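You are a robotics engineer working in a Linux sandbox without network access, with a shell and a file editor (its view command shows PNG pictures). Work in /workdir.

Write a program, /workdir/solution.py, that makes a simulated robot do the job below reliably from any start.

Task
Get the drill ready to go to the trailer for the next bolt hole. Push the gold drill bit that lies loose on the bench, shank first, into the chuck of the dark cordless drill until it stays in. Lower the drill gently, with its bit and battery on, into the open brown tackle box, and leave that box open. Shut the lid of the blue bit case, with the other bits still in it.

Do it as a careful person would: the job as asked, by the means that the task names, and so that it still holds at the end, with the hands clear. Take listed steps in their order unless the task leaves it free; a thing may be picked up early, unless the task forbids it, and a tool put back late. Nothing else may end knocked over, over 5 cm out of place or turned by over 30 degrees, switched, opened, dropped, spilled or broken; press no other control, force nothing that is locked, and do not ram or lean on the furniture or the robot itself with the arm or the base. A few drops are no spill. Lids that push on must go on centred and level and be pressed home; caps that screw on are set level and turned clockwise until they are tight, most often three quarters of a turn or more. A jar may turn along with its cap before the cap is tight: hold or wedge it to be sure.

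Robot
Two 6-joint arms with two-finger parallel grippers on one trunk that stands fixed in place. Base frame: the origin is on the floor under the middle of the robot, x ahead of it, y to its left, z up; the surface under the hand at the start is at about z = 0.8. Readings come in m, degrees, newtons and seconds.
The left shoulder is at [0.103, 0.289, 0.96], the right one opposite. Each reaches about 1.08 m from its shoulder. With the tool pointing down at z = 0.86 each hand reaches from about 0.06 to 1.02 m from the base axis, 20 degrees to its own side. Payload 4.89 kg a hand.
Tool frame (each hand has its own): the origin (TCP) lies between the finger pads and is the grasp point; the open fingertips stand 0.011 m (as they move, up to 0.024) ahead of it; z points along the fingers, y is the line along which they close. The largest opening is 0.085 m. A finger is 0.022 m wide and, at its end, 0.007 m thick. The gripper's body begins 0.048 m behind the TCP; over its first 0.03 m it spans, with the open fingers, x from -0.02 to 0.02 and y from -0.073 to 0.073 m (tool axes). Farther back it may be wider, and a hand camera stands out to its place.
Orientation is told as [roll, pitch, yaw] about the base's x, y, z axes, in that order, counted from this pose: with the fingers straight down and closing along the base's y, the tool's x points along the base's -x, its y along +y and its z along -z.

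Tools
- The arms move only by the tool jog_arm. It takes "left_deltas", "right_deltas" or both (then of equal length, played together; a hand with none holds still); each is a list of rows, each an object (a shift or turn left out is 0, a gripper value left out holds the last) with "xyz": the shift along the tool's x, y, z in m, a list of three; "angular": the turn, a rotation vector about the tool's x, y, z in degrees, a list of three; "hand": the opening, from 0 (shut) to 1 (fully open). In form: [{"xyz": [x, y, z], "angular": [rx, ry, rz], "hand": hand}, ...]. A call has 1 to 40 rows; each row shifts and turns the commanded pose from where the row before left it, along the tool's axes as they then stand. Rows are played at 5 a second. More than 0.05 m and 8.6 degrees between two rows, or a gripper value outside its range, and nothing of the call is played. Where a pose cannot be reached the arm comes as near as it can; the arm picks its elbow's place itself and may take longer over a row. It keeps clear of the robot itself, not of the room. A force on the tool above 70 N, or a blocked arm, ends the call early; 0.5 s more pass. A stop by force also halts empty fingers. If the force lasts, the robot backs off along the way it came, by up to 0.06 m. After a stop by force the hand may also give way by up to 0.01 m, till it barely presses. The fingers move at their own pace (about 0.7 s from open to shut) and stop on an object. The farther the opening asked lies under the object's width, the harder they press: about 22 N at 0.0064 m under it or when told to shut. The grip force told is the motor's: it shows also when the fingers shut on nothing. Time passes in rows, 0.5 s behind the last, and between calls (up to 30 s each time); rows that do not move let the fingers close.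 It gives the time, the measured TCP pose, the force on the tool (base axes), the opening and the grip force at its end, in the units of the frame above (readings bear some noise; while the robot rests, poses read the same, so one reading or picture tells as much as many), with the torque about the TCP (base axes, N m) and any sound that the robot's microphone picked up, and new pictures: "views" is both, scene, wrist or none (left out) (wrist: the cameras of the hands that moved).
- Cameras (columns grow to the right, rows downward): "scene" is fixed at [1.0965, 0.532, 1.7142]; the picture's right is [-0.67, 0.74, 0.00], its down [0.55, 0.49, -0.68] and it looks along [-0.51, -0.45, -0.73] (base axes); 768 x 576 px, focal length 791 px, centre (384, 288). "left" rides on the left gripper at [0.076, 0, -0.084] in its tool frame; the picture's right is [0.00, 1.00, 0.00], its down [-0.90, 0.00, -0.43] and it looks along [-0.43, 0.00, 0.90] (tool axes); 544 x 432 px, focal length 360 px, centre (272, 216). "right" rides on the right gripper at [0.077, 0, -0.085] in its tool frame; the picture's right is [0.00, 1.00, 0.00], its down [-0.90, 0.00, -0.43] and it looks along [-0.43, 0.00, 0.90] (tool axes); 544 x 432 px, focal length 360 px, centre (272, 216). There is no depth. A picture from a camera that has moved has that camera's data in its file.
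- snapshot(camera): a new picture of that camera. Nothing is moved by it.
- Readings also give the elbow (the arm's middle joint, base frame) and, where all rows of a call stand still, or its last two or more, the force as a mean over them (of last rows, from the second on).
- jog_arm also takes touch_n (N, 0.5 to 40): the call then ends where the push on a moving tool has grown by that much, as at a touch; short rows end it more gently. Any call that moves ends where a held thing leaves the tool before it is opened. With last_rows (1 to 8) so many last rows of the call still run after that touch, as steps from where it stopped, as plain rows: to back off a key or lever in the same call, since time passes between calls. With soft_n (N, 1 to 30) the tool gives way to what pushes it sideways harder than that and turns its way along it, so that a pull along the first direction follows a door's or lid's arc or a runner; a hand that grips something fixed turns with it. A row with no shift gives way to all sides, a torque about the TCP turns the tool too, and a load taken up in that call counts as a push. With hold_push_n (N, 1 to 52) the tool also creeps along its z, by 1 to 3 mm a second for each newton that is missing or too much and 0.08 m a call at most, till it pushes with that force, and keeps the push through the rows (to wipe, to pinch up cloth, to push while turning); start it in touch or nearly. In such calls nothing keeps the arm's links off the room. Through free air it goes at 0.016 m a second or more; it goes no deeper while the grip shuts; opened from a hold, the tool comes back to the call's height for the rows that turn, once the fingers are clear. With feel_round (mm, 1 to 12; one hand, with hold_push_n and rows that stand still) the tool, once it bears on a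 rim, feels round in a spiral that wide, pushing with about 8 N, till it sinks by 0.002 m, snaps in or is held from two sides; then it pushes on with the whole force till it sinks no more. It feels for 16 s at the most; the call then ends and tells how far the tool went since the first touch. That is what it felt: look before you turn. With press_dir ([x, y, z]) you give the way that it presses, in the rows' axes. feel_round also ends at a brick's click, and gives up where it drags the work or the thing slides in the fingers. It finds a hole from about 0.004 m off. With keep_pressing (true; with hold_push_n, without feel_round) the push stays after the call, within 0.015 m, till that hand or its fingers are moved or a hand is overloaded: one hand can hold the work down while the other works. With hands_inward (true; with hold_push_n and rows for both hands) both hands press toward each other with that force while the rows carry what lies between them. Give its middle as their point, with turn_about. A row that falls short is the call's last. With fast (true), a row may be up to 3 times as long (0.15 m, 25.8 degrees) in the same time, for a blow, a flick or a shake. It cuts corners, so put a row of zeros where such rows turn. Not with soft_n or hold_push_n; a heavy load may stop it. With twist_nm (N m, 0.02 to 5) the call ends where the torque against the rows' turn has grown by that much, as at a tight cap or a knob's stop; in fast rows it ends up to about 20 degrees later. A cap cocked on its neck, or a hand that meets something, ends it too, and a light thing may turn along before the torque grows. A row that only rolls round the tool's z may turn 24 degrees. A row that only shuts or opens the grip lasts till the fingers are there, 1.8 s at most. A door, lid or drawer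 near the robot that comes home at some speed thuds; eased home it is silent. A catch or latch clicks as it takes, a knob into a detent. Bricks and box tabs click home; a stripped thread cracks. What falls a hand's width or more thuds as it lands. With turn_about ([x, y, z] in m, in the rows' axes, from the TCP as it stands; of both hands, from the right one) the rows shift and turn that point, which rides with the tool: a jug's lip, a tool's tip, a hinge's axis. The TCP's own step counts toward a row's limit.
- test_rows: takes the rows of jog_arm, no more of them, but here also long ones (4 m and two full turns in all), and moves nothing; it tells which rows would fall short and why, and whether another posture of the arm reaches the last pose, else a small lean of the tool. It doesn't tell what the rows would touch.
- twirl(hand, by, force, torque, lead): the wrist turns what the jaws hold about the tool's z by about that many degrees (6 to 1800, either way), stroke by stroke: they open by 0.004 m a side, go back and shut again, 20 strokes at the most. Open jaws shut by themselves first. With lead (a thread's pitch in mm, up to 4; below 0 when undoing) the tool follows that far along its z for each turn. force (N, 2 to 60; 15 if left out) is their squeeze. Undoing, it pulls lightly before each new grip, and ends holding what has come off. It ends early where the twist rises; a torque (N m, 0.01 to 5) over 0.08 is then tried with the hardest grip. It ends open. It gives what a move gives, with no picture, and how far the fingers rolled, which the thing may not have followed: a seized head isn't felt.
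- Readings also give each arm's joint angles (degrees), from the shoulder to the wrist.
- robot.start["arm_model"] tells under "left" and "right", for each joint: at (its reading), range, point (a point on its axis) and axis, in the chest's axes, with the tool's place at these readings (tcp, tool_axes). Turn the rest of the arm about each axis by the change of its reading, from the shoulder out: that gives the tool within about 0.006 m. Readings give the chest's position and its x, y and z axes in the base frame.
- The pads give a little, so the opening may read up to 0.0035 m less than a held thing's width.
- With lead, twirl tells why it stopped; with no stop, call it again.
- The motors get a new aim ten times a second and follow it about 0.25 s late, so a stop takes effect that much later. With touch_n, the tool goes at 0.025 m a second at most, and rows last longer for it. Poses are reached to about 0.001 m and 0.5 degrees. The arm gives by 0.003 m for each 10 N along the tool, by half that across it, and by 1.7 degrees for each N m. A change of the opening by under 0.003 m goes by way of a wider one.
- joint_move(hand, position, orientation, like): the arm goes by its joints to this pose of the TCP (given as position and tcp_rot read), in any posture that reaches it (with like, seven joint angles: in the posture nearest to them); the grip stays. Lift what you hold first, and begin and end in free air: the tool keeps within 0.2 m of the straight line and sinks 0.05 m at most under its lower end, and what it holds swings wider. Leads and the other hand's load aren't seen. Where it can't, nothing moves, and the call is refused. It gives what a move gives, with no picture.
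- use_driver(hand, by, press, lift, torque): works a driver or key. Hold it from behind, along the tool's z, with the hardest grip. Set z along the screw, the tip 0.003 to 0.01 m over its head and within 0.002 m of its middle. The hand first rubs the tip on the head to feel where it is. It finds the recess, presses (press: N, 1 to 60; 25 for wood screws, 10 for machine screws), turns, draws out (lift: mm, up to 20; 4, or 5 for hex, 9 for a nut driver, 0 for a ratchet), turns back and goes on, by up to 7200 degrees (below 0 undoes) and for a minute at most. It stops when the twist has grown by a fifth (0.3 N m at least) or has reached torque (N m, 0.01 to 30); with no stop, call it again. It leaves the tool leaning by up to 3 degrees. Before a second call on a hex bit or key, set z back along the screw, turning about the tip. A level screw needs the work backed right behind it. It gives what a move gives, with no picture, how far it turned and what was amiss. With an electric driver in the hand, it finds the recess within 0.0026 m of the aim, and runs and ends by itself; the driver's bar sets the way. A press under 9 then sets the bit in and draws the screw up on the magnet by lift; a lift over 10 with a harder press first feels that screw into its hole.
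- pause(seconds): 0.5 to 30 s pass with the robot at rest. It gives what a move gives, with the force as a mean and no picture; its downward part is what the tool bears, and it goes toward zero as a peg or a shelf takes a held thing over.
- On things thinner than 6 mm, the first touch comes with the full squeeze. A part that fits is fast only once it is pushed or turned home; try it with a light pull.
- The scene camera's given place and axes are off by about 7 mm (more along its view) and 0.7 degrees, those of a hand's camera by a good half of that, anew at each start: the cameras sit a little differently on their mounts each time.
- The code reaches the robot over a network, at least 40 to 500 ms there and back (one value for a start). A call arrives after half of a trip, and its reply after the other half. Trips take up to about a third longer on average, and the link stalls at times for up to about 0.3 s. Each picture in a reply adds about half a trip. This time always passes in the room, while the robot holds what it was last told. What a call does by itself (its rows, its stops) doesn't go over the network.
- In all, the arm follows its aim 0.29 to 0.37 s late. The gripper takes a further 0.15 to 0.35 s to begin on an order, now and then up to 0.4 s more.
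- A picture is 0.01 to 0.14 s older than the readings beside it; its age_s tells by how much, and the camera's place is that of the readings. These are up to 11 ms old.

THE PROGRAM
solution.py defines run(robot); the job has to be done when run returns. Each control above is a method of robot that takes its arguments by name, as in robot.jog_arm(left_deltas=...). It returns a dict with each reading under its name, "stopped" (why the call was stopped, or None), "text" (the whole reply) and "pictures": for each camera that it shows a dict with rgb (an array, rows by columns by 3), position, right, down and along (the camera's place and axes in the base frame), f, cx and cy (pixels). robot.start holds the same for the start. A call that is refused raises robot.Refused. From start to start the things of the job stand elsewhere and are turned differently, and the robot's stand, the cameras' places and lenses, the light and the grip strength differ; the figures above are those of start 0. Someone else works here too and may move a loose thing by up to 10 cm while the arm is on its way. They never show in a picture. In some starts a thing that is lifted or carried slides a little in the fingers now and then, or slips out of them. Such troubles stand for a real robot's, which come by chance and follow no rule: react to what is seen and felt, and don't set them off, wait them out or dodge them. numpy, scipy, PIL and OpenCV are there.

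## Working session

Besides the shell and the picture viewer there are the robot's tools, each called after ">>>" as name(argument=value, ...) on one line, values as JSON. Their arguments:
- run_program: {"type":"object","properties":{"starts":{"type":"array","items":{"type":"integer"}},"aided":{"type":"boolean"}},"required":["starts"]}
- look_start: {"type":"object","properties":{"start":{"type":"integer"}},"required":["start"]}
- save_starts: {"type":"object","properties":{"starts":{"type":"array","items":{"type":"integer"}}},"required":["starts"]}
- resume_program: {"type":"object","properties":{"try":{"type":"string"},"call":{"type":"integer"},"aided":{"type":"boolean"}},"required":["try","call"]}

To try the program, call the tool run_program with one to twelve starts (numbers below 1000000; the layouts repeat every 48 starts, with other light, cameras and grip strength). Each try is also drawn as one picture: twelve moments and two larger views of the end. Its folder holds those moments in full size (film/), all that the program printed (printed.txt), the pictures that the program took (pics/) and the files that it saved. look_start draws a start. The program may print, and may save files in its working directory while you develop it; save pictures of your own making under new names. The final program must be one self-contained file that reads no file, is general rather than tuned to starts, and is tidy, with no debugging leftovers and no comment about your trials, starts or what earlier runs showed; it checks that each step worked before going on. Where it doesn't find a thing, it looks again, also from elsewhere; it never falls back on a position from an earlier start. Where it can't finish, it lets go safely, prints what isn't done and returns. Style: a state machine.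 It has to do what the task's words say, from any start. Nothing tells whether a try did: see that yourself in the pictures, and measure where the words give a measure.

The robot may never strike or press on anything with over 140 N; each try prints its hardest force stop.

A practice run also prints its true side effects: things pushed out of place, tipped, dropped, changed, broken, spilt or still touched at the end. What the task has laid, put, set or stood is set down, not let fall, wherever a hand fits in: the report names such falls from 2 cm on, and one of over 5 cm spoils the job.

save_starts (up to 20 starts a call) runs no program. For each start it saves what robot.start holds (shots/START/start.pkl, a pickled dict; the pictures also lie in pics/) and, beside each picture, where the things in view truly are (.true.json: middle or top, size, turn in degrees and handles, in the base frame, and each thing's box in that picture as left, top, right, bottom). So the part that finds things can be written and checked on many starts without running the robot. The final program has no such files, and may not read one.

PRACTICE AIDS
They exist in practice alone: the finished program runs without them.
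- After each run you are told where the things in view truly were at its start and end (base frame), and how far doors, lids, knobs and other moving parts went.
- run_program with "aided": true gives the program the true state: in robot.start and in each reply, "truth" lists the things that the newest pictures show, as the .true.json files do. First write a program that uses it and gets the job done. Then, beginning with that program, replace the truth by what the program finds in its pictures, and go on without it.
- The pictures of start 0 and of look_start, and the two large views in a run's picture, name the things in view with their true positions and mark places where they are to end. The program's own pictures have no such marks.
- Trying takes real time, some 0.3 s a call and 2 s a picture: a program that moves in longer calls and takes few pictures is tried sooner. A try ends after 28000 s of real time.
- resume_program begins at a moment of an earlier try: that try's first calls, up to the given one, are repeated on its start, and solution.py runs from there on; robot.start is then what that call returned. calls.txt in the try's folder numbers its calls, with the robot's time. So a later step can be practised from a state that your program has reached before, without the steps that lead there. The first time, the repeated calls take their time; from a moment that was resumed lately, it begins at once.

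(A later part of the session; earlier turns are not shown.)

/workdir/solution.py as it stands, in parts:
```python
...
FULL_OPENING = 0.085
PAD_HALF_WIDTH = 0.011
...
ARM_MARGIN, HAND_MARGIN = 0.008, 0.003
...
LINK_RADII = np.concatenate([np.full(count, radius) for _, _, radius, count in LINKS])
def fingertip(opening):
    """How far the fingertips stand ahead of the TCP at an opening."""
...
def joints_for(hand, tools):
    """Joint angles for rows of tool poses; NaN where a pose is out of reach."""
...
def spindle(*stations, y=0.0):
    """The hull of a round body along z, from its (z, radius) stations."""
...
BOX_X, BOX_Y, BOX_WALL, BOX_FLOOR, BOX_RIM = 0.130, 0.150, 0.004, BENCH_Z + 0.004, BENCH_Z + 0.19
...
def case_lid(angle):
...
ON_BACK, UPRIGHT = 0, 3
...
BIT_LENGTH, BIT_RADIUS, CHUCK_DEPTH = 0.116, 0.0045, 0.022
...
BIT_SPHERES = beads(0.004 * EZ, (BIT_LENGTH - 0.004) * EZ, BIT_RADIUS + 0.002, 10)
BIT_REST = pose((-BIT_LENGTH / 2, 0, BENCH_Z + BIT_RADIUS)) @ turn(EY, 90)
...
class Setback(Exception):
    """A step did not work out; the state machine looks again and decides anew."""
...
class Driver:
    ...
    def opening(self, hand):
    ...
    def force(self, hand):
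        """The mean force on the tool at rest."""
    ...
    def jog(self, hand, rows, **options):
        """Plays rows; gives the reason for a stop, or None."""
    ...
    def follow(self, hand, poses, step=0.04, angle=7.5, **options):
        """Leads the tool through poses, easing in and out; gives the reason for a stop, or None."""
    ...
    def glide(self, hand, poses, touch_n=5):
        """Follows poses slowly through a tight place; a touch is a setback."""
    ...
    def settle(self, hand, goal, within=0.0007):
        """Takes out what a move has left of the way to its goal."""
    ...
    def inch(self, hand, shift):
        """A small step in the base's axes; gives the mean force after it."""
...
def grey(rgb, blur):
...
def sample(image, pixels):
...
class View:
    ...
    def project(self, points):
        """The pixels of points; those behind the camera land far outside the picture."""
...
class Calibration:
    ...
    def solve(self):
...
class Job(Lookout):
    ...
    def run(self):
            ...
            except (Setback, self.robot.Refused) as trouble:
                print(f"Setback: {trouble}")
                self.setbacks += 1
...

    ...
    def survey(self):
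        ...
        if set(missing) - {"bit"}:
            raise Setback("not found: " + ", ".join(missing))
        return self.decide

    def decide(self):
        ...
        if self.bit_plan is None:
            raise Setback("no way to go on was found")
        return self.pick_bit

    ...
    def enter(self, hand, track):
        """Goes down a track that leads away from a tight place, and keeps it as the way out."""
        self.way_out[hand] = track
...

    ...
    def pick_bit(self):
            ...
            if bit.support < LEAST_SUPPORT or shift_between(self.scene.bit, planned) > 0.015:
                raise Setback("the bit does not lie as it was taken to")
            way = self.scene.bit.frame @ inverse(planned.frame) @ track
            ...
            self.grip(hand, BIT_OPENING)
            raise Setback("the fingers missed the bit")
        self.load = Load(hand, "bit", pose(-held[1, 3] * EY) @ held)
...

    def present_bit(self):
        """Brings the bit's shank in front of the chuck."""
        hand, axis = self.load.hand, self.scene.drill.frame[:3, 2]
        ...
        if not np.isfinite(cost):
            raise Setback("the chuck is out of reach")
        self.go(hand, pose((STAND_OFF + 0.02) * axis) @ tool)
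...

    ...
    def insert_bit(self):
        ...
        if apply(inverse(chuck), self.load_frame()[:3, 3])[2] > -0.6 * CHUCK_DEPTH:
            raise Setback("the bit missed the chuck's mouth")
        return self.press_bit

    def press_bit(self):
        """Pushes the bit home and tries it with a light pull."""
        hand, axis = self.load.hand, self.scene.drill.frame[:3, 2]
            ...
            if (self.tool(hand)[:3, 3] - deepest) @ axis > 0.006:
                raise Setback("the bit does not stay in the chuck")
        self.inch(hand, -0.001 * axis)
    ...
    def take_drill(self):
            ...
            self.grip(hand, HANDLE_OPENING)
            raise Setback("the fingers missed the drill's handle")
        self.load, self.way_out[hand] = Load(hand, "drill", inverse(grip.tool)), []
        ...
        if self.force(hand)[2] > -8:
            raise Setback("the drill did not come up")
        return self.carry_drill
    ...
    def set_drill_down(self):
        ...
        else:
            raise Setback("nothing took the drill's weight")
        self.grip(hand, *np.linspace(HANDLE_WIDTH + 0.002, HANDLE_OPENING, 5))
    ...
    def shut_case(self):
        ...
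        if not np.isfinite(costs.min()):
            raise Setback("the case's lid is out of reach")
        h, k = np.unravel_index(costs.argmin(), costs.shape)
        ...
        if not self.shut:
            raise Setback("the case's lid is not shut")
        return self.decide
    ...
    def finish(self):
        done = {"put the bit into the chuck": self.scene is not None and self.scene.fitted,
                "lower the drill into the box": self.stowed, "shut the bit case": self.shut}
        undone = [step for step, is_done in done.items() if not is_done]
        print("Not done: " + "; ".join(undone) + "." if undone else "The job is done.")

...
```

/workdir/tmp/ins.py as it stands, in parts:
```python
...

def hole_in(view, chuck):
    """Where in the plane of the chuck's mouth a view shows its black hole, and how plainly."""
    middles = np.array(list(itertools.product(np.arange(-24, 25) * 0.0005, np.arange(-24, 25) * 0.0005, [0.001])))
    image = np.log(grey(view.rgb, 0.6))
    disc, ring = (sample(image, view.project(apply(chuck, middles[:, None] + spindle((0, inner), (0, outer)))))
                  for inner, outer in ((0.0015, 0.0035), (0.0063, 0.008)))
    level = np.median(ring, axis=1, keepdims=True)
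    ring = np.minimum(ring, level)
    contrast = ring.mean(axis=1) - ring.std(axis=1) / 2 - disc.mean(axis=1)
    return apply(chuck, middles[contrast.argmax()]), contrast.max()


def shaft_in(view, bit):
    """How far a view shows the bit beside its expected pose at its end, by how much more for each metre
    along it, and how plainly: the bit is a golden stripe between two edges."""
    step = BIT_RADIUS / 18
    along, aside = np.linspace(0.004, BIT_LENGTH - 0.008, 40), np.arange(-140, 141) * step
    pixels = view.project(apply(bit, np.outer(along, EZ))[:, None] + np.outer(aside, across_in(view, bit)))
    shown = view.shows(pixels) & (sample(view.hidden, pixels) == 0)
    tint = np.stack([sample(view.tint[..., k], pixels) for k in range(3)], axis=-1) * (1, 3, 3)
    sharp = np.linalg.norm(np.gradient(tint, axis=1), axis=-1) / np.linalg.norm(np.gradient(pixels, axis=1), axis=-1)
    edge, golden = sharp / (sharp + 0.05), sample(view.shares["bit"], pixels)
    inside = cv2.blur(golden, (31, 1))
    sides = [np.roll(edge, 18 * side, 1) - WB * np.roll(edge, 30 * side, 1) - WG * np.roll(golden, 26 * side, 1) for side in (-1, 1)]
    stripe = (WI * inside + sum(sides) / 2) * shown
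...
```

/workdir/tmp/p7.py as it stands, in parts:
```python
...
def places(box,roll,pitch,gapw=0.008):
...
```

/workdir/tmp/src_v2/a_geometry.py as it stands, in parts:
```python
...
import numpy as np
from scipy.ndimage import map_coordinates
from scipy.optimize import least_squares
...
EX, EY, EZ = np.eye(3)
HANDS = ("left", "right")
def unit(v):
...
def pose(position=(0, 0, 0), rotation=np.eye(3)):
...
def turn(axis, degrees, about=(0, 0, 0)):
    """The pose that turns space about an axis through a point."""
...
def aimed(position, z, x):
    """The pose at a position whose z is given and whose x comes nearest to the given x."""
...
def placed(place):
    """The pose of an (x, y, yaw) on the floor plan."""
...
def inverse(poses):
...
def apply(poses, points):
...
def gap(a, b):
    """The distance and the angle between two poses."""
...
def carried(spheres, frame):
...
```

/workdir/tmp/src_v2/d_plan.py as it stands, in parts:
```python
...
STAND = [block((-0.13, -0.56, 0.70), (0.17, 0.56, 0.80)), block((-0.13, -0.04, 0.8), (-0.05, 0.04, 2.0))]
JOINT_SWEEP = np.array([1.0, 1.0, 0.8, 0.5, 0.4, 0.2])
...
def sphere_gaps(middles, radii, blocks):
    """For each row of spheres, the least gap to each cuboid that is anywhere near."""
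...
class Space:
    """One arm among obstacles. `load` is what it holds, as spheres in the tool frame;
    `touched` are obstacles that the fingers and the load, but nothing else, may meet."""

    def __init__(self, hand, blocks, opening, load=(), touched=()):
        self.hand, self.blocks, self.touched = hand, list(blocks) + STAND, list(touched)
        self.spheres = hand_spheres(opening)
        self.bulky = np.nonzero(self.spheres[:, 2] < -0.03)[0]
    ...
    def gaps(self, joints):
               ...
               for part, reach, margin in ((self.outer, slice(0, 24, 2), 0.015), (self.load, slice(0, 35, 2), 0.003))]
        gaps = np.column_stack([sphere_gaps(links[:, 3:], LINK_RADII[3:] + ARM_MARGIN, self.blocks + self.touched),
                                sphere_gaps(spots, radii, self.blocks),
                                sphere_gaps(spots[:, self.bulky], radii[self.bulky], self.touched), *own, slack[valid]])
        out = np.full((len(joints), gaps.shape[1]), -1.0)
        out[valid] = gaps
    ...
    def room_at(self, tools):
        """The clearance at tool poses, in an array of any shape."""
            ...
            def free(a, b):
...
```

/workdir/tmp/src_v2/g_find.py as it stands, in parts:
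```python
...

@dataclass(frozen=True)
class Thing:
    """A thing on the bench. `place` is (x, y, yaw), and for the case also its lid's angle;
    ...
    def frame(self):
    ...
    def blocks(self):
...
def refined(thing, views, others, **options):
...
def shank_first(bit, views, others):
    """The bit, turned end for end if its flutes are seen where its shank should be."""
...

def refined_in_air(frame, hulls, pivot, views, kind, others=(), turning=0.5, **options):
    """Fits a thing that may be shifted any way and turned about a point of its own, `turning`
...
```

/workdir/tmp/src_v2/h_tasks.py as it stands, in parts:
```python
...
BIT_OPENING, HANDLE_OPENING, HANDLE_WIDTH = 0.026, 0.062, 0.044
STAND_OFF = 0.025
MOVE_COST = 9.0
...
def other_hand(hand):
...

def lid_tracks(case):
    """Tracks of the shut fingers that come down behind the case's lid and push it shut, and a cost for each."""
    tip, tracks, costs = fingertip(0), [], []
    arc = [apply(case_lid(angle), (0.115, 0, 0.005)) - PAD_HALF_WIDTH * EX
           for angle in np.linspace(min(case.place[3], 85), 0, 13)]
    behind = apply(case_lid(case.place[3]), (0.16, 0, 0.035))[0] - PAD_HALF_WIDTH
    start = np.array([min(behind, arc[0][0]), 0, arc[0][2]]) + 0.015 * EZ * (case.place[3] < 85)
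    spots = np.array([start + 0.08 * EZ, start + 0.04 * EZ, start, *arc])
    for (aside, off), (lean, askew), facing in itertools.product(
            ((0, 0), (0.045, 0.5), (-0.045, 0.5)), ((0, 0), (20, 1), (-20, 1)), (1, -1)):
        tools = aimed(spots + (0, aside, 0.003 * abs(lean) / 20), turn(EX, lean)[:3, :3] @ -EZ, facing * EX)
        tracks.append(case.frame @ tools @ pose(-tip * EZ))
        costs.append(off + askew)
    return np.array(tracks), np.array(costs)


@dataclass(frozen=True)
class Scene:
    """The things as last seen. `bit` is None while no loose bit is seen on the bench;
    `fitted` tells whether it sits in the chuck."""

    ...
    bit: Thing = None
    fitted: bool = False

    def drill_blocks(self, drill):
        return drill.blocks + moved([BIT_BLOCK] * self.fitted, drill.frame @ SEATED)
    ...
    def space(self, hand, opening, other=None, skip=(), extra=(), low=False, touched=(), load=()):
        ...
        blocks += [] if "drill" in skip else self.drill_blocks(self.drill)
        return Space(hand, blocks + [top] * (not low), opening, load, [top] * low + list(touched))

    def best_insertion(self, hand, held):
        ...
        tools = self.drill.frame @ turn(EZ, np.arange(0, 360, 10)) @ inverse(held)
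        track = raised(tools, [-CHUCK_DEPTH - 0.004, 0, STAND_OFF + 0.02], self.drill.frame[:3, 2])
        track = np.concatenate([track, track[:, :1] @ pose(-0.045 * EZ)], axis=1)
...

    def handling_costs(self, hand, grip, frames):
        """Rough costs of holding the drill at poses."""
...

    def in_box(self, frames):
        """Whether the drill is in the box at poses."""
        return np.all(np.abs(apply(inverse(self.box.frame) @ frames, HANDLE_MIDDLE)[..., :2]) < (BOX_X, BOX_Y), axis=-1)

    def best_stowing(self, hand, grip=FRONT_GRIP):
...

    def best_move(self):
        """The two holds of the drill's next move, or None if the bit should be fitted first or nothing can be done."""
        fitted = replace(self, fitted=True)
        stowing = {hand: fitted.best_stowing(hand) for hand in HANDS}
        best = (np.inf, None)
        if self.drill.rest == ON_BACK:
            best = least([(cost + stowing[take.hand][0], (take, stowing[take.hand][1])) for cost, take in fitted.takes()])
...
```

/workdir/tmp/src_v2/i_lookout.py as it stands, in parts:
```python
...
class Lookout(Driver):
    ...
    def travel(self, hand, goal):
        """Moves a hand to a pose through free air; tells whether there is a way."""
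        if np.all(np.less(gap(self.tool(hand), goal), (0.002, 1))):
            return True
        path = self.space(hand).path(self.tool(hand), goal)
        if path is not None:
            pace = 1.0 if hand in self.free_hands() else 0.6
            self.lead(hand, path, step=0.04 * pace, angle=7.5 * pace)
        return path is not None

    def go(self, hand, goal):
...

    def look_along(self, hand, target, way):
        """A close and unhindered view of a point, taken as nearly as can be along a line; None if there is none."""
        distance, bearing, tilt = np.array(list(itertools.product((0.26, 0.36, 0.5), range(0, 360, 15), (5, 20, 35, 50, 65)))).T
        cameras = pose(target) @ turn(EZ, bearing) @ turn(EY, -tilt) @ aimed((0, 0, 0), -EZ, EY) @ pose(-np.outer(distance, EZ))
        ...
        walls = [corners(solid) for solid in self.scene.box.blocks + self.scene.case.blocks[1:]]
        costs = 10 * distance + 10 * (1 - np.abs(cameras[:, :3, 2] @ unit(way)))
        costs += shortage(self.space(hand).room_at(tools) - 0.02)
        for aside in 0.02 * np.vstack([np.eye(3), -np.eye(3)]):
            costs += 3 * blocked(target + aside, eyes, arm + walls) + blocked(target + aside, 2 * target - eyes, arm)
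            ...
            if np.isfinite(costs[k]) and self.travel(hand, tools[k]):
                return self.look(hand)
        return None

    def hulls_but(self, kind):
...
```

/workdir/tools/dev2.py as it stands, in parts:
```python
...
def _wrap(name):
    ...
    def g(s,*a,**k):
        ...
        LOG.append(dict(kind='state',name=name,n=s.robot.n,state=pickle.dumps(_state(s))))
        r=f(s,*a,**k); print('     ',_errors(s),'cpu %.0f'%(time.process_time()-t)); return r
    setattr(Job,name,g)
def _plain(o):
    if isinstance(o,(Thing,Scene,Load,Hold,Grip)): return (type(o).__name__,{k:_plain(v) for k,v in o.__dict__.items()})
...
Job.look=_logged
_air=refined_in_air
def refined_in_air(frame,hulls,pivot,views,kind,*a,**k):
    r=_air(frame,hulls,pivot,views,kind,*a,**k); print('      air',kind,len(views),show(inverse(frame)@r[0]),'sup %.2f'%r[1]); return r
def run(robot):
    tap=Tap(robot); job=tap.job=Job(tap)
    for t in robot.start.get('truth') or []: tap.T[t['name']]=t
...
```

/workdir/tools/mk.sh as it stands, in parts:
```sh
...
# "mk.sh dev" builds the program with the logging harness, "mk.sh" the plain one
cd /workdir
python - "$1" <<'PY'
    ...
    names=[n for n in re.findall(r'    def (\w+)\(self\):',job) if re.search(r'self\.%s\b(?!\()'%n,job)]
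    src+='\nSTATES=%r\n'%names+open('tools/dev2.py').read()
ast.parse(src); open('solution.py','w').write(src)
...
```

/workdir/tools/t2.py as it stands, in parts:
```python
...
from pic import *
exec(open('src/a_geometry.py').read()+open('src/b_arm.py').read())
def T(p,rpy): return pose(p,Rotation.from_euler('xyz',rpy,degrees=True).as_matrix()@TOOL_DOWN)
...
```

```bash
cd /workdir && python - <<'EOF'
def edit(p,*pairs):
    s=open(p).read()
    for a,b in pairs:
        assert s.count(a)==1,(p,a,s.count(a))
        s=s.replace(a,b)
    open(p,'w').write(s)
def cut(p,a,b,new):
    s=open(p).read(); i=s.index(a); j=s.index(b,i) if b else len(s); open(p,'w').write(s[:i]+new+s[j:])
open('tools/ed.py','w').write('''def edit(p,*pairs):
    s=open(p).read()
    for a,b in pairs:
        assert s.count(a)==1,(p,a,s.count(a))
        s=s.replace(a,b)
    open(p,'w').write(s)
def cut(p,a,b,new):
    s=open(p).read(); i=s.index(a); j=s.index(b,i) if b else len(s); open(p,'w').write(s[:i]+new+s[j:])
''')
edit('src/d_plan.py',
('''    `touched` are obstacles that the fingers and the load, but nothing else, may meet."""

    def __init__(self, hand, blocks, opening, load=(), touched=()):
        self.hand, self.blocks, self.touched = hand, list(blocks) + STAND, list(touched)
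''','''    `touched` are obstacles that the fingers and the load, but nothing else, may meet;
    `mishaps` are tool poses where something went wrong, and count as tight places."""

    def __init__(self, hand, blocks, opening, load=(), touched=(), mishaps=()):
        self.hand, self.blocks, self.touched = hand, list(blocks) + STAND, list(touched)
        self.mishaps = joints_for(hand, np.reshape(mishaps, (-1, 4, 4)))
'''),
('''        gaps = np.column_stack([sphere_gaps(links[:, 3:], LINK_RADII[3:] + ARM_MARGIN, self.blocks + self.touched),
                                sphere_gaps(spots, radii, self.blocks),
                                sphere_gaps(spots[:, self.bulky], radii[self.bulky], self.touched), *own, slack[valid]])
''','''        repeats = np.all(np.abs(joints[valid, None] - self.mishaps) * JOINT_SWEEP < 6, axis=2).sum(axis=1)
        gaps = np.column_stack([sphere_gaps(links[:, 3:], LINK_RADII[3:] + ARM_MARGIN, self.blocks + self.touched),
                                sphere_gaps(spots, radii, self.blocks),
                                sphere_gaps(spots[:, self.bulky], radii[self.bulky], self.touched),
                                *own, slack[valid], 0.08 * 0.25 ** repeats])
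'''))
cut('src/g_find.py','def refined_in_air',None,'''def hole_in(view, chuck):
    """Where in the plane of the chuck's mouth a view shows its black hole, and how plainly."""
    steps = np.arange(-24, 25) * 0.0005
    middles = np.array(list(itertools.product(steps, steps, [0.001])))
    image = np.log(grey(view.rgb, 0.6))
    disc, ring = (sample(image, view.project(apply(chuck, middles[:, None] + spindle((0, inner), (0, outer)))))
                  for inner, outer in ((0.0015, 0.0035), (0.0063, 0.008)))
    ring = np.minimum(ring, np.median(ring, axis=1, keepdims=True))
    contrast = ring.mean(axis=1) - ring.std(axis=1) / 2 - disc.mean(axis=1)
    return apply(chuck, middles[contrast.argmax()]), contrast.max()


def centred_on_hole(chuck, views):
    """The chuck's pose, shifted to where the lines of sight to its hole meet; None if no view shows it."""
    axis = chuck[:3, 2]
    weight, pull = 0.05 * np.eye(3) + 0.5 * np.outer(axis, axis), np.zeros(3)
    for view in views:
        hole, contrast = hole_in(view, chuck)
        ray = unit(hole - view.frame[:3, 3])
        if contrast > 0.25 and ray @ axis < -0.35:
            across = np.eye(3) - np.outer(ray, ray)
            weight, pull = weight + across, pull + across @ (hole - chuck[:3, 3])
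    return pose(np.linalg.solve(weight, pull)) @ chuck if pull.any() else None
''')
cut('src/h_tasks.py','def lid_tracks','@dataclass(frozen=True)\nclass Scene','''def lid_tracks(case):
    """Tracks of the shut fingers that come down behind the case's lid and push it shut, and a cost for each.
    The fingertips lead, so that the lid's edge does not catch on the fingers."""
    tip, tracks, costs = fingertip(0), [], []
    arc = [apply(case_lid(angle), (0.12, 0, 0.005)) - PAD_HALF_WIDTH * EX
           for angle in np.linspace(min(case.place[3], 85), 0, 13)]
    behind = apply(case_lid(case.place[3]), (0.16, 0, 0.03))[0] - PAD_HALF_WIDTH
    start = np.array([min(behind, arc[0][0]), 0, arc[0][2]]) + 0.015 * EZ * (case.place[3] < 85)
    spots = np.array([start + 0.08 * EZ, start + 0.04 * EZ, start, *arc])
    for (aside, off), (lean, askew), (lead, blunt), facing in itertools.product(
            ((0, 0), (0.045, 0.5), (-0.045, 0.5)), ((0, 0), (20, 1), (-20, 1)), ((26, 0), (13, 2), (0, 5)), (1, -1)):
        higher = 0.00015 * abs(lean) + PAD_HALF_WIDTH * np.sin(np.radians(lead))
        tools = aimed(spots + (0, aside, higher), -(turn(EX, lean) @ turn(EY, -lead))[:3, 2], facing * EX)
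        tracks.append(case.frame @ tools @ pose(-tip * EZ))
        costs.append(off + askew + blunt)
    return np.array(tracks), np.array(costs)


''')
edit('src/h_tasks.py',
('''    `fitted` tells whether it sits in the chuck."""''','''    `fitted` tells whether it sits in the chuck; `mishaps` lists hands and where they came to grief."""'''),
('''    fitted: bool = False
''','''    fitted: bool = False
    mishaps: tuple = ()
'''),
('''        return Space(hand, blocks + [top] * (not low), opening, load, [top] * low + list(touched))
''','''        return Space(hand, blocks + [top] * (not low), opening, load, [top] * low + list(touched),
                     [tool for whose, tool in self.mishaps if whose == hand])
'''),
('''    def handling_costs(''','''    def best_bit_place(self, hand, held):
        """The track up from a free place on the bench where a hand can lay the bit down; None if there is none."""
        grid = np.array(list(itertools.product(np.arange(0.08, 0.4, 0.04), np.arange(-0.5, -0.05, 0.04), range(0, 360, 30))))
        tracks = raised(self.wood.frame @ placed(grid) @ BIT_REST @ inverse(held), np.arange(5) * 0.025)
        room = self.space(hand, BIT_OPENING, low=True, load=carried(BIT_SPHERES, held)).room_at(tracks).min(axis=1)
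        costs = shortage(room - 0.01) + 4 * np.linalg.norm(tracks[:, 0, :2, 3] - self.drill.frame[:2, 3], axis=1)
        costs[self.in_box(tracks[:, 0], (0, 0, 0))] = np.inf
        return tracks[costs.argmin()] if np.isfinite(costs.min()) else None

    def handling_costs('''),
('''    def in_box(self, frames):
        """Whether the drill is in the box at poses."""
        return np.all(np.abs(apply(inverse(self.box.frame) @ frames, HANDLE_MIDDLE)[..., :2]) < (BOX_X, BOX_Y), axis=-1)
''','''    def in_box(self, frames, point=HANDLE_MIDDLE):
        """Whether a point of a thing, as a rule the drill's handle, is in the box at poses."""
        return np.all(np.abs(apply(inverse(self.box.frame) @ frames, point)[..., :2]) < (BOX_X, BOX_Y), axis=-1)
'''),
('''    def best_move(self):
        """The two holds of the drill's next move, or None if the bit should be fitted first or nothing can be done."""
        fitted = replace(self, fitted=True)
        stowing = {hand: fitted.best_stowing(hand) for hand in HANDS}
        best = (np.inf, None)
''','''    def stowings(self):
        return {hand: replace(self, fitted=True).best_stowing(hand) for hand in HANDS}

    def best_leaving(self, take, bench_only):
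        """The hold of leaving the drill that is already in the hand: in the box, else on the bench."""
        stowing = self.stowings()
        ready = self.fitted and self.drill.rest == ON_BACK and not bench_only
        return least([stowing[take.hand]] * ready + [(50, self.hold(take.hand, take.grip, self.drill)[1])]
                     + [(cost, move[1]) for cost, move in [self.best_restaging([(0, take)], stowing)] if move])[1]

    def best_move(self):
        """The two holds of the drill's next move, or None if the bit should be fitted first or nothing can be done."""
        fitted, stowing = replace(self, fitted=True), self.stowings()
        best = (np.inf, None)
'''))
edit('src/i_lookout.py',
('''        """Moves a hand to a pose through free air; tells whether there is a way."""
        if np.all(np.less(gap(self.tool(hand), goal), (0.002, 1))):
            return True
        path = self.space(hand).path(self.tool(hand), goal)
        if path is not None:
            pace = 1.0 if hand in self.free_hands() else 0.6
            self.lead(hand, path, step=0.04 * pace, angle=7.5 * pace)
        return path is not None
''','''        """Moves a hand to a pose through free air, feeling its way where it is tight; tells whether there is a way."""
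        if np.all(np.less(gap(self.tool(hand), goal), (0.002, 1))):
            return True
        space = self.space(hand)
        path = space.path(self.tool(hand), goal)
        if path is None:
            return False
        pace = 1.0 if hand in self.free_hands() else 0.6
        tight = binary_dilation(space.room_at(path) < 0.02, iterations=3)
        for stretch in np.split(np.arange(len(path)), 1 + np.nonzero(np.diff(tight))[0]):
            if tight[stretch[0]]:
                self.lead(hand, path[stretch], 0.12, step=0.01, angle=3, touch_n=6)
            else:
                self.lead(hand, path[stretch], step=0.04 * pace, angle=7.5 * pace)
        return True
'''),
('''    def look_along(self, hand, target, way):
        """A close and unhindered view of a point, taken as nearly as can be along a line; None if there is none."""
''','''    def look_at(self, hand, target, cost_of):
        """A close and unhindered view of a point, as a list of one or none; `cost_of` rates lines of sight."""
'''),
('''        costs = 10 * distance + 10 * (1 - np.abs(cameras[:, :3, 2] @ unit(way)))
        costs += shortage(self.space(hand).room_at(tools) - 0.02)
''','''        costs = 10 * distance + cost_of(cameras[:, :3, 2]) + shortage(self.space(hand).room_at(tools) - 0.025)
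'''),
('''                return self.look(hand)
        return None
''','''                return [self.look(hand)]
        return []
'''))
edit('src/a_geometry.py',('import map_coordinates','import binary_dilation, map_coordinates'))
EOF
cat > src/j_job.py <<'EOF'
# ======================================================================================
# The job as a state machine: each state is a method that returns the next one.
# ======================================================================================

MOST_SETBACKS, MOST_STEPS = 14, 120
SHUT_ANGLE = 4.0
DRILL_WEIGHT = 13.0


class Job(Lookout):
    def __init__(self, robot):
        super().__init__(robot)
        self.setbacks, self.way_out = 0, {hand: [] for hand in HANDS}
        self.take = self.leave = self.bit_plan = None
        self.fumbled = self.stowed = self.shut = False

    def run(self):
        state = self.get_ready
        for _ in range(MOST_STEPS):
            try:
                state = state()
            except (Setback, self.robot.Refused) as trouble:
                print(f"Setback: {trouble}")
                self.setbacks += 1
                state = self.recover
            if state is None or self.setbacks > MOST_SETBACKS + 4:
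                break
        self.report()

    # ---- Getting the picture and deciding ----

    def get_ready(self):
        for hand in HANDS:
            self.lead(hand, [pose((SAFE_HEIGHT - self.tool(hand)[2, 3]) * EZ) @ self.tool(hand)], 1.0)
            self.grip(hand, FULL_OPENING)
        return self.survey

    def survey(self):
        missing = self.locate_all(self.free_hands(), self.explore() if self.scene is None else ())
        if set(missing) - {"bit"} and self.load is None and self.setbacks < MOST_SETBACKS:
            raise Setback("not found: " + ", ".join(missing))
        return self.decide

    def decide(self):
        """Chooses the next step. What is still in a hand after a setback is first set down."""
        giving_up = self.setbacks >= MOST_SETBACKS
        if self.holds("bit"):
            return self.lay_bit_down
        if self.holds("drill"):
            self.leave = self.scene.best_leaving(self.take, self.fumbled or giving_up)
            return self.carry_drill
        self.park(*HANDS)
        if giving_up or self.shut:
            return None
        if self.stowed:
            return self.shut_case
        self.setbacks += 4 * (self.scene.bit is None and not self.scene.fitted)
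        move = self.scene.best_move()
        if move is not None:
            self.take, self.leave = move
            return self.take_drill
        self.bit_plan = self.scene.best_bit_grasp()[1] if self.scene.drill.rest == ON_BACK else None
        if self.bit_plan is None:
            raise Setback("no way to go on was found")
        return self.pick_bit

    def recover(self):
        """Sees whether the load is still held, notes where the trouble was and backs out of there."""
        if self.load is not None:
            self.force(self.load.hand)
            if self.opening(self.load.hand) < (0.02 if self.holds("drill") else 0.004):
                self.load = None
        if self.scene is not None:
            away = [(hand, self.tool(hand)) for hand in HANDS if gap(self.tool(hand), PARKED[hand])[0] > 0.05]
            self.scene = replace(self.scene, mishaps=(*self.scene.mishaps, *away))
        for hand in HANDS:
            self.back_out(hand)
        return self.survey

    def enter(self, hand, track):
        """Goes down a track that leads away from a tight place, and keeps it as the way out."""
        self.way_out[hand] = track
        self.glide(hand, track[::-1])

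    def back_out(self, hand):
        track, self.way_out[hand] = self.way_out[hand], []
        if len(track):
            nearest = np.argmin([gap(self.tool(hand), step)[0] for step in track])
            self.glide(hand, track[min(nearest + 1, len(track) - 1):], touch_n=8 + DRILL_WEIGHT * self.holds("drill"))

    # ---- The bit ----

    def pick_bit(self):
        hand, track = self.bit_plan
        planned = self.scene.bit
        self.grip(hand, BIT_OPENING)
        self.go(hand, track[-1])
        view = self.look(hand)
        self.check_scene(other_hand(hand), [view])
        for lowest in (1, 0):
            bit = refined(self.scene.bit, [view], self.hulls_but("bit"), reaches=(14, 8, 4, 3))
            self.note(shank_first(bit, [view], self.hulls_but("bit")))
            if bit.support < LEAST_SUPPORT or shift_between(self.scene.bit, planned) > 0.015:
                raise Setback("the bit does not lie as it was taken to")
            way = self.scene.bit.frame @ inverse(planned.frame) @ track
            self.way_out[hand] = way
            self.glide(hand, way[:0:-1] if lowest else way[1::-1])
            self.settle(hand, way[lowest])
            view = self.look(hand) if lowest else None
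        held = inverse(self.tool(hand)) @ self.scene.bit.frame
        self.grip(hand, 0)
        if not 0.005 < self.opening(hand) < 0.013:
            self.grip(hand, BIT_OPENING)
            raise Setback("the fingers missed the bit")
        self.load = Load(hand, "bit", pose(-held[1, 3] * EY) @ held)
        self.back_out(hand)
        return self.present_bit

    def lay_bit_down(self):
        """Puts the bit back on the bench, from where it can be taken with a known hold."""
        hand = self.load.hand
        self.park(other_hand(hand))
        track = self.scene.best_bit_place(hand, self.load.pose)
        if track is None:
            raise Setback("there is no place for the bit")
        self.go(hand, track[-1])
        self.enter(hand, track[1:])
        self.follow(hand, [pose(-0.002 * EZ) @ track[0]], step=0.002, touch_n=3)
        self.grip(hand, 0.013, BIT_OPENING)
        self.load = None
        self.back_out(hand)
        return self.survey

    def present_bit(self):
        """Brings the bit's shank in front of the chuck."""
        hand, axis = self.load.hand, self.scene.drill.frame[:3, 2]
        self.park(other_hand(hand))
        cost, tool = self.scene.best_insertion(hand, self.load.pose)
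        if not np.isfinite(cost):
            raise Setback("the chuck is out of reach")
        self.go(hand, pose(STAND_OFF * axis) @ tool)
        self.check_scene(other_hand(hand), [self.look(hand)])
        return self.insert_bit

    def find_chuck(self, idle):
        """The chuck's pose, from slanting views of its hole that lie far apart."""
        drill, views = self.scene.drill.frame, []

        def cost_of(rays):
            level = [unit(np.cross(ray, drill[:3, 2])) for ray in (rays, *[view.frame[:3, 2] for view in views])]
            return 25 * np.maximum(np.abs(rays @ drill[:3, 2] + 0.76) - 0.12, 0) + sum(5 * np.abs(level[0] @ old) for old in level[1:])

        for count in range(4):
            views += self.look_at(idle, drill[:3, 3], cost_of)
            chuck = centred_on_hole(drill, views)
            if count and chuck is not None:
                return chuck
        raise Setback("the chuck's hole is not seen")

    def insert_bit(self):
        """Lowers the shank into the chuck; where it lands on the rim, it feels round for the hole."""
        hand = self.load.hand
        chuck = self.find_chuck(other_hand(hand))
        axis = chuck[:3, 2]
        mouth = aimed(chuck[:3, 3], axis, self.load_frame()[:3, 0]) @ inverse(self.load.pose)

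        def depth():
            return (mouth - self.tool(hand))[:3, 3] @ axis

        self.enter(hand, raised(mouth, [0.018, STAND_OFF], axis))
        self.settle(hand, self.way_out[hand][0])
        self.way_out[hand] = raised(mouth, np.arange(-0.03, STAND_OFF, 0.01), axis)
        if not self.follow(hand, [pose(-(CHUCK_DEPTH + 0.008) * axis) @ mouth], step=0.002, touch_n=3):
            raise Setback("the bit went past the chuck")
        first = depth()
        if first < 0.7 * CHUCK_DEPTH:
            self.jog(hand, [{}] * 5, hold_push_n=6, feel_round=5, press_dir=(-axis @ self.tool(hand)[:3, :3]).tolist())
        if depth() - min(first, 0) < 0.35 * CHUCK_DEPTH:
            raise Setback("the bit missed the chuck's mouth")
        return self.press_bit

    def press_bit(self):
        """Pushes the bit home and tries it with a light pull."""
        hand, axis = self.load.hand, self.scene.drill.frame[:3, 2]
        self.way_out[hand] = raised(self.tool(hand), np.arange(0, 0.07, 0.01), axis)
        for _ in range(25):
            push = self.inch(hand, -0.0012 * axis) @ axis
            if "snap" in self.reading["text"] or push > 22:
                break
        deepest = self.tool(hand)[:3, 3]
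        while self.inch(hand, 0.001 * axis) @ axis > -1.8:
            if (self.tool(hand)[:3, 3] - deepest) @ axis > 0.006:
                raise Setback("the bit does not stay in the chuck")
        self.inch(hand, -0.001 * axis)
        self.grip(hand, BIT_OPENING)
        self.load, self.scene = None, replace(self.scene, bit=None, fitted=True)
        self.way_out[hand] = self.tool(hand) @ pose(np.outer(np.arange(6) * -0.01, EZ))
        self.back_out(hand)
        return self.survey

    # ---- The drill ----

    def take_drill(self):
        hand, grip = self.take.hand, self.take.grip
        self.grip(hand, HANDLE_OPENING)
        self.go(hand, self.take.empty[-1])
        views = self.check_scene(other_hand(hand), [self.look(hand)])
        self.note(refined(self.scene.drill, views, self.hulls_but("drill"), reaches=(6, 4, 3), firmness=5))
        self.take = take = least([self.scene.hold(hand, grip, self.scene.drill), (50, self.take)])[1]
        self.enter(hand, take.empty)
        self.settle(hand, take.empty[0])
        self.grip(hand, 0)
        if abs(self.opening(hand) - HANDLE_WIDTH) > 0.006:
            self.grip(hand, HANDLE_OPENING)
            raise Setback("the fingers missed the drill's handle")
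        self.load, self.way_out[hand], self.fumbled = Load(hand, "drill", inverse(grip.tool)), take.loaded, False
        self.back_out(hand)
        if self.force(hand)[2] > -0.6 * DRILL_WEIGHT:
            raise Setback("the drill did not come up")
        return self.carry_drill

    def carry_drill(self):
        """Brings the drill over its new place and makes sure that this is still free."""
        hand = self.load.hand
        self.park(other_hand(hand))
        self.go(hand, self.leave.loaded[-1])
        self.check_scene(other_hand(hand))
        return self.set_drill_down

    def set_drill_down(self):
        """Lowers the drill until its weight is off the hand, and only then lets go."""
        hand, leave, self.fumbled = self.load.hand, self.leave, True
        self.enter(hand, leave.loaded[2:])
        self.way_out[hand] = leave.loaded
        self.follow(hand, [*leave.loaded[1::-1], pose(-0.012 * EZ) @ leave.loaded[0]], step=0.002, touch_n=5)
        if not any(self.inch(hand, -0.0012 * EZ)[2] > -1.5 for _ in range(35)):
            raise Setback("nothing took the drill's weight")
        self.grip(hand, *np.linspace(HANDLE_WIDTH + 0.002, HANDLE_OPENING, 5))
        self.load, self.way_out[hand] = None, leave.empty
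        self.note(leave.drill)
        self.stowed = bool(self.scene.in_box(leave.drill.frame))
        self.back_out(hand)
        return self.survey

    # ---- The case ----

    def shut_case(self):
        case = self.scene.case
        tracks, own = lid_tracks(case)
        costs = np.array([own + shortage(self.scene.space(hand, 0, skip=["case"], touched=case.blocks[:1])
                                         .room_at(tracks).min(axis=1)) for hand in HANDS])
        if not np.isfinite(costs.min()):
            raise Setback("the case's lid is out of reach")
        h, k = np.unravel_index(costs.argmin(), costs.shape)
        hand, track = HANDS[h], tracks[k]
        self.grip(hand, 0)
        self.go(hand, track[0])
        self.check_scene(other_hand(hand), [self.look(hand)])
        self.enter(hand, track[2::-1])
        self.way_out[hand] = track[::-1]
        self.glide(hand, track[3:-1], touch_n=8)
        self.follow(hand, [pose(-0.006 * EZ) @ track[-1]], step=0.002, touch_n=5)
        height = self.tool(hand)[2, 3] - track[-1][2, 3]
        self.way_out[hand] = raised(self.tool(hand), [0, 0.04, 0.08])
        self.note(replace(case, place=(*case.place[:3], 0.0)))
        self.back_out(hand)
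        self.grip(hand, FULL_OPENING)
        missing = self.locate_all(HANDS)
        self.shut = abs(height) < 0.004 and "case" not in missing and abs(self.scene.case.place[3]) < SHUT_ANGLE
        if not self.shut:
            raise Setback("the case's lid is not shut")
        return self.decide

    # ---- The end ----

    def report(self):
        done = {"put the bit into the chuck": self.scene is not None and self.scene.fitted,
                "lower the drill into the box": self.stowed, "shut the bit case": self.shut}
        undone = [step for step, is_done in done.items() if not is_done]
        print("Not done: " + "; ".join(undone) + "." if undone else "The job is done.")


def run(robot):
    Job(robot).run()
EOF
python - <<'EOF'
exec(open('/workdir/tools/ed.py').read())
import os; os.chdir('/workdir')
edit('src/h_tasks.py',('STAND_OFF = 0.025','STAND_OFF = 0.045'),('0, STAND_OFF + 0.02], self.drill','0, STAND_OFF], self.drill'))
cut('tools/dev2.py','_air=refined_in_air','def run(robot)','''_hole=hole_in
_J=[]
def hole_in(view,chuck):
    r=_hole(view,chuck); F=drill_truth(_J[0].robot.T) if 'drill chuck' in _J[0].robot.T and 'drill battery' in _J[0].robot.T else chuck
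    print('      # hole',apply(inverse(F),r[0])*1000,'c %.2f cos %.2f'%(r[1],unit(r[0]-view.frame[:3,3])@chuck[:3,2])); return r
_jog=Job.jog
def _jogged(s,hand,rows,**k):
    r=_jog(s,hand,rows,**k)
    if 'feel_round' in k: print('   FEEL',r)
    return r
Job.jog=_jogged
''')
edit('tools/dev2.py',("job=tap.job=Job(tap)","job=tap.job=Job(tap); _J[:]=[job]"),
("r=f(s,*a,**k); print('     ',_errors(s)","r=f(s,*a,**k)\n        if s.load is not None and s.robot.T: s.robot.snapshot(camera='scene')\n        print('     ',_errors(s)"))
EOF
tools/mk.sh dev && wc -l solution.py
```

```text
1957 solution.py
```

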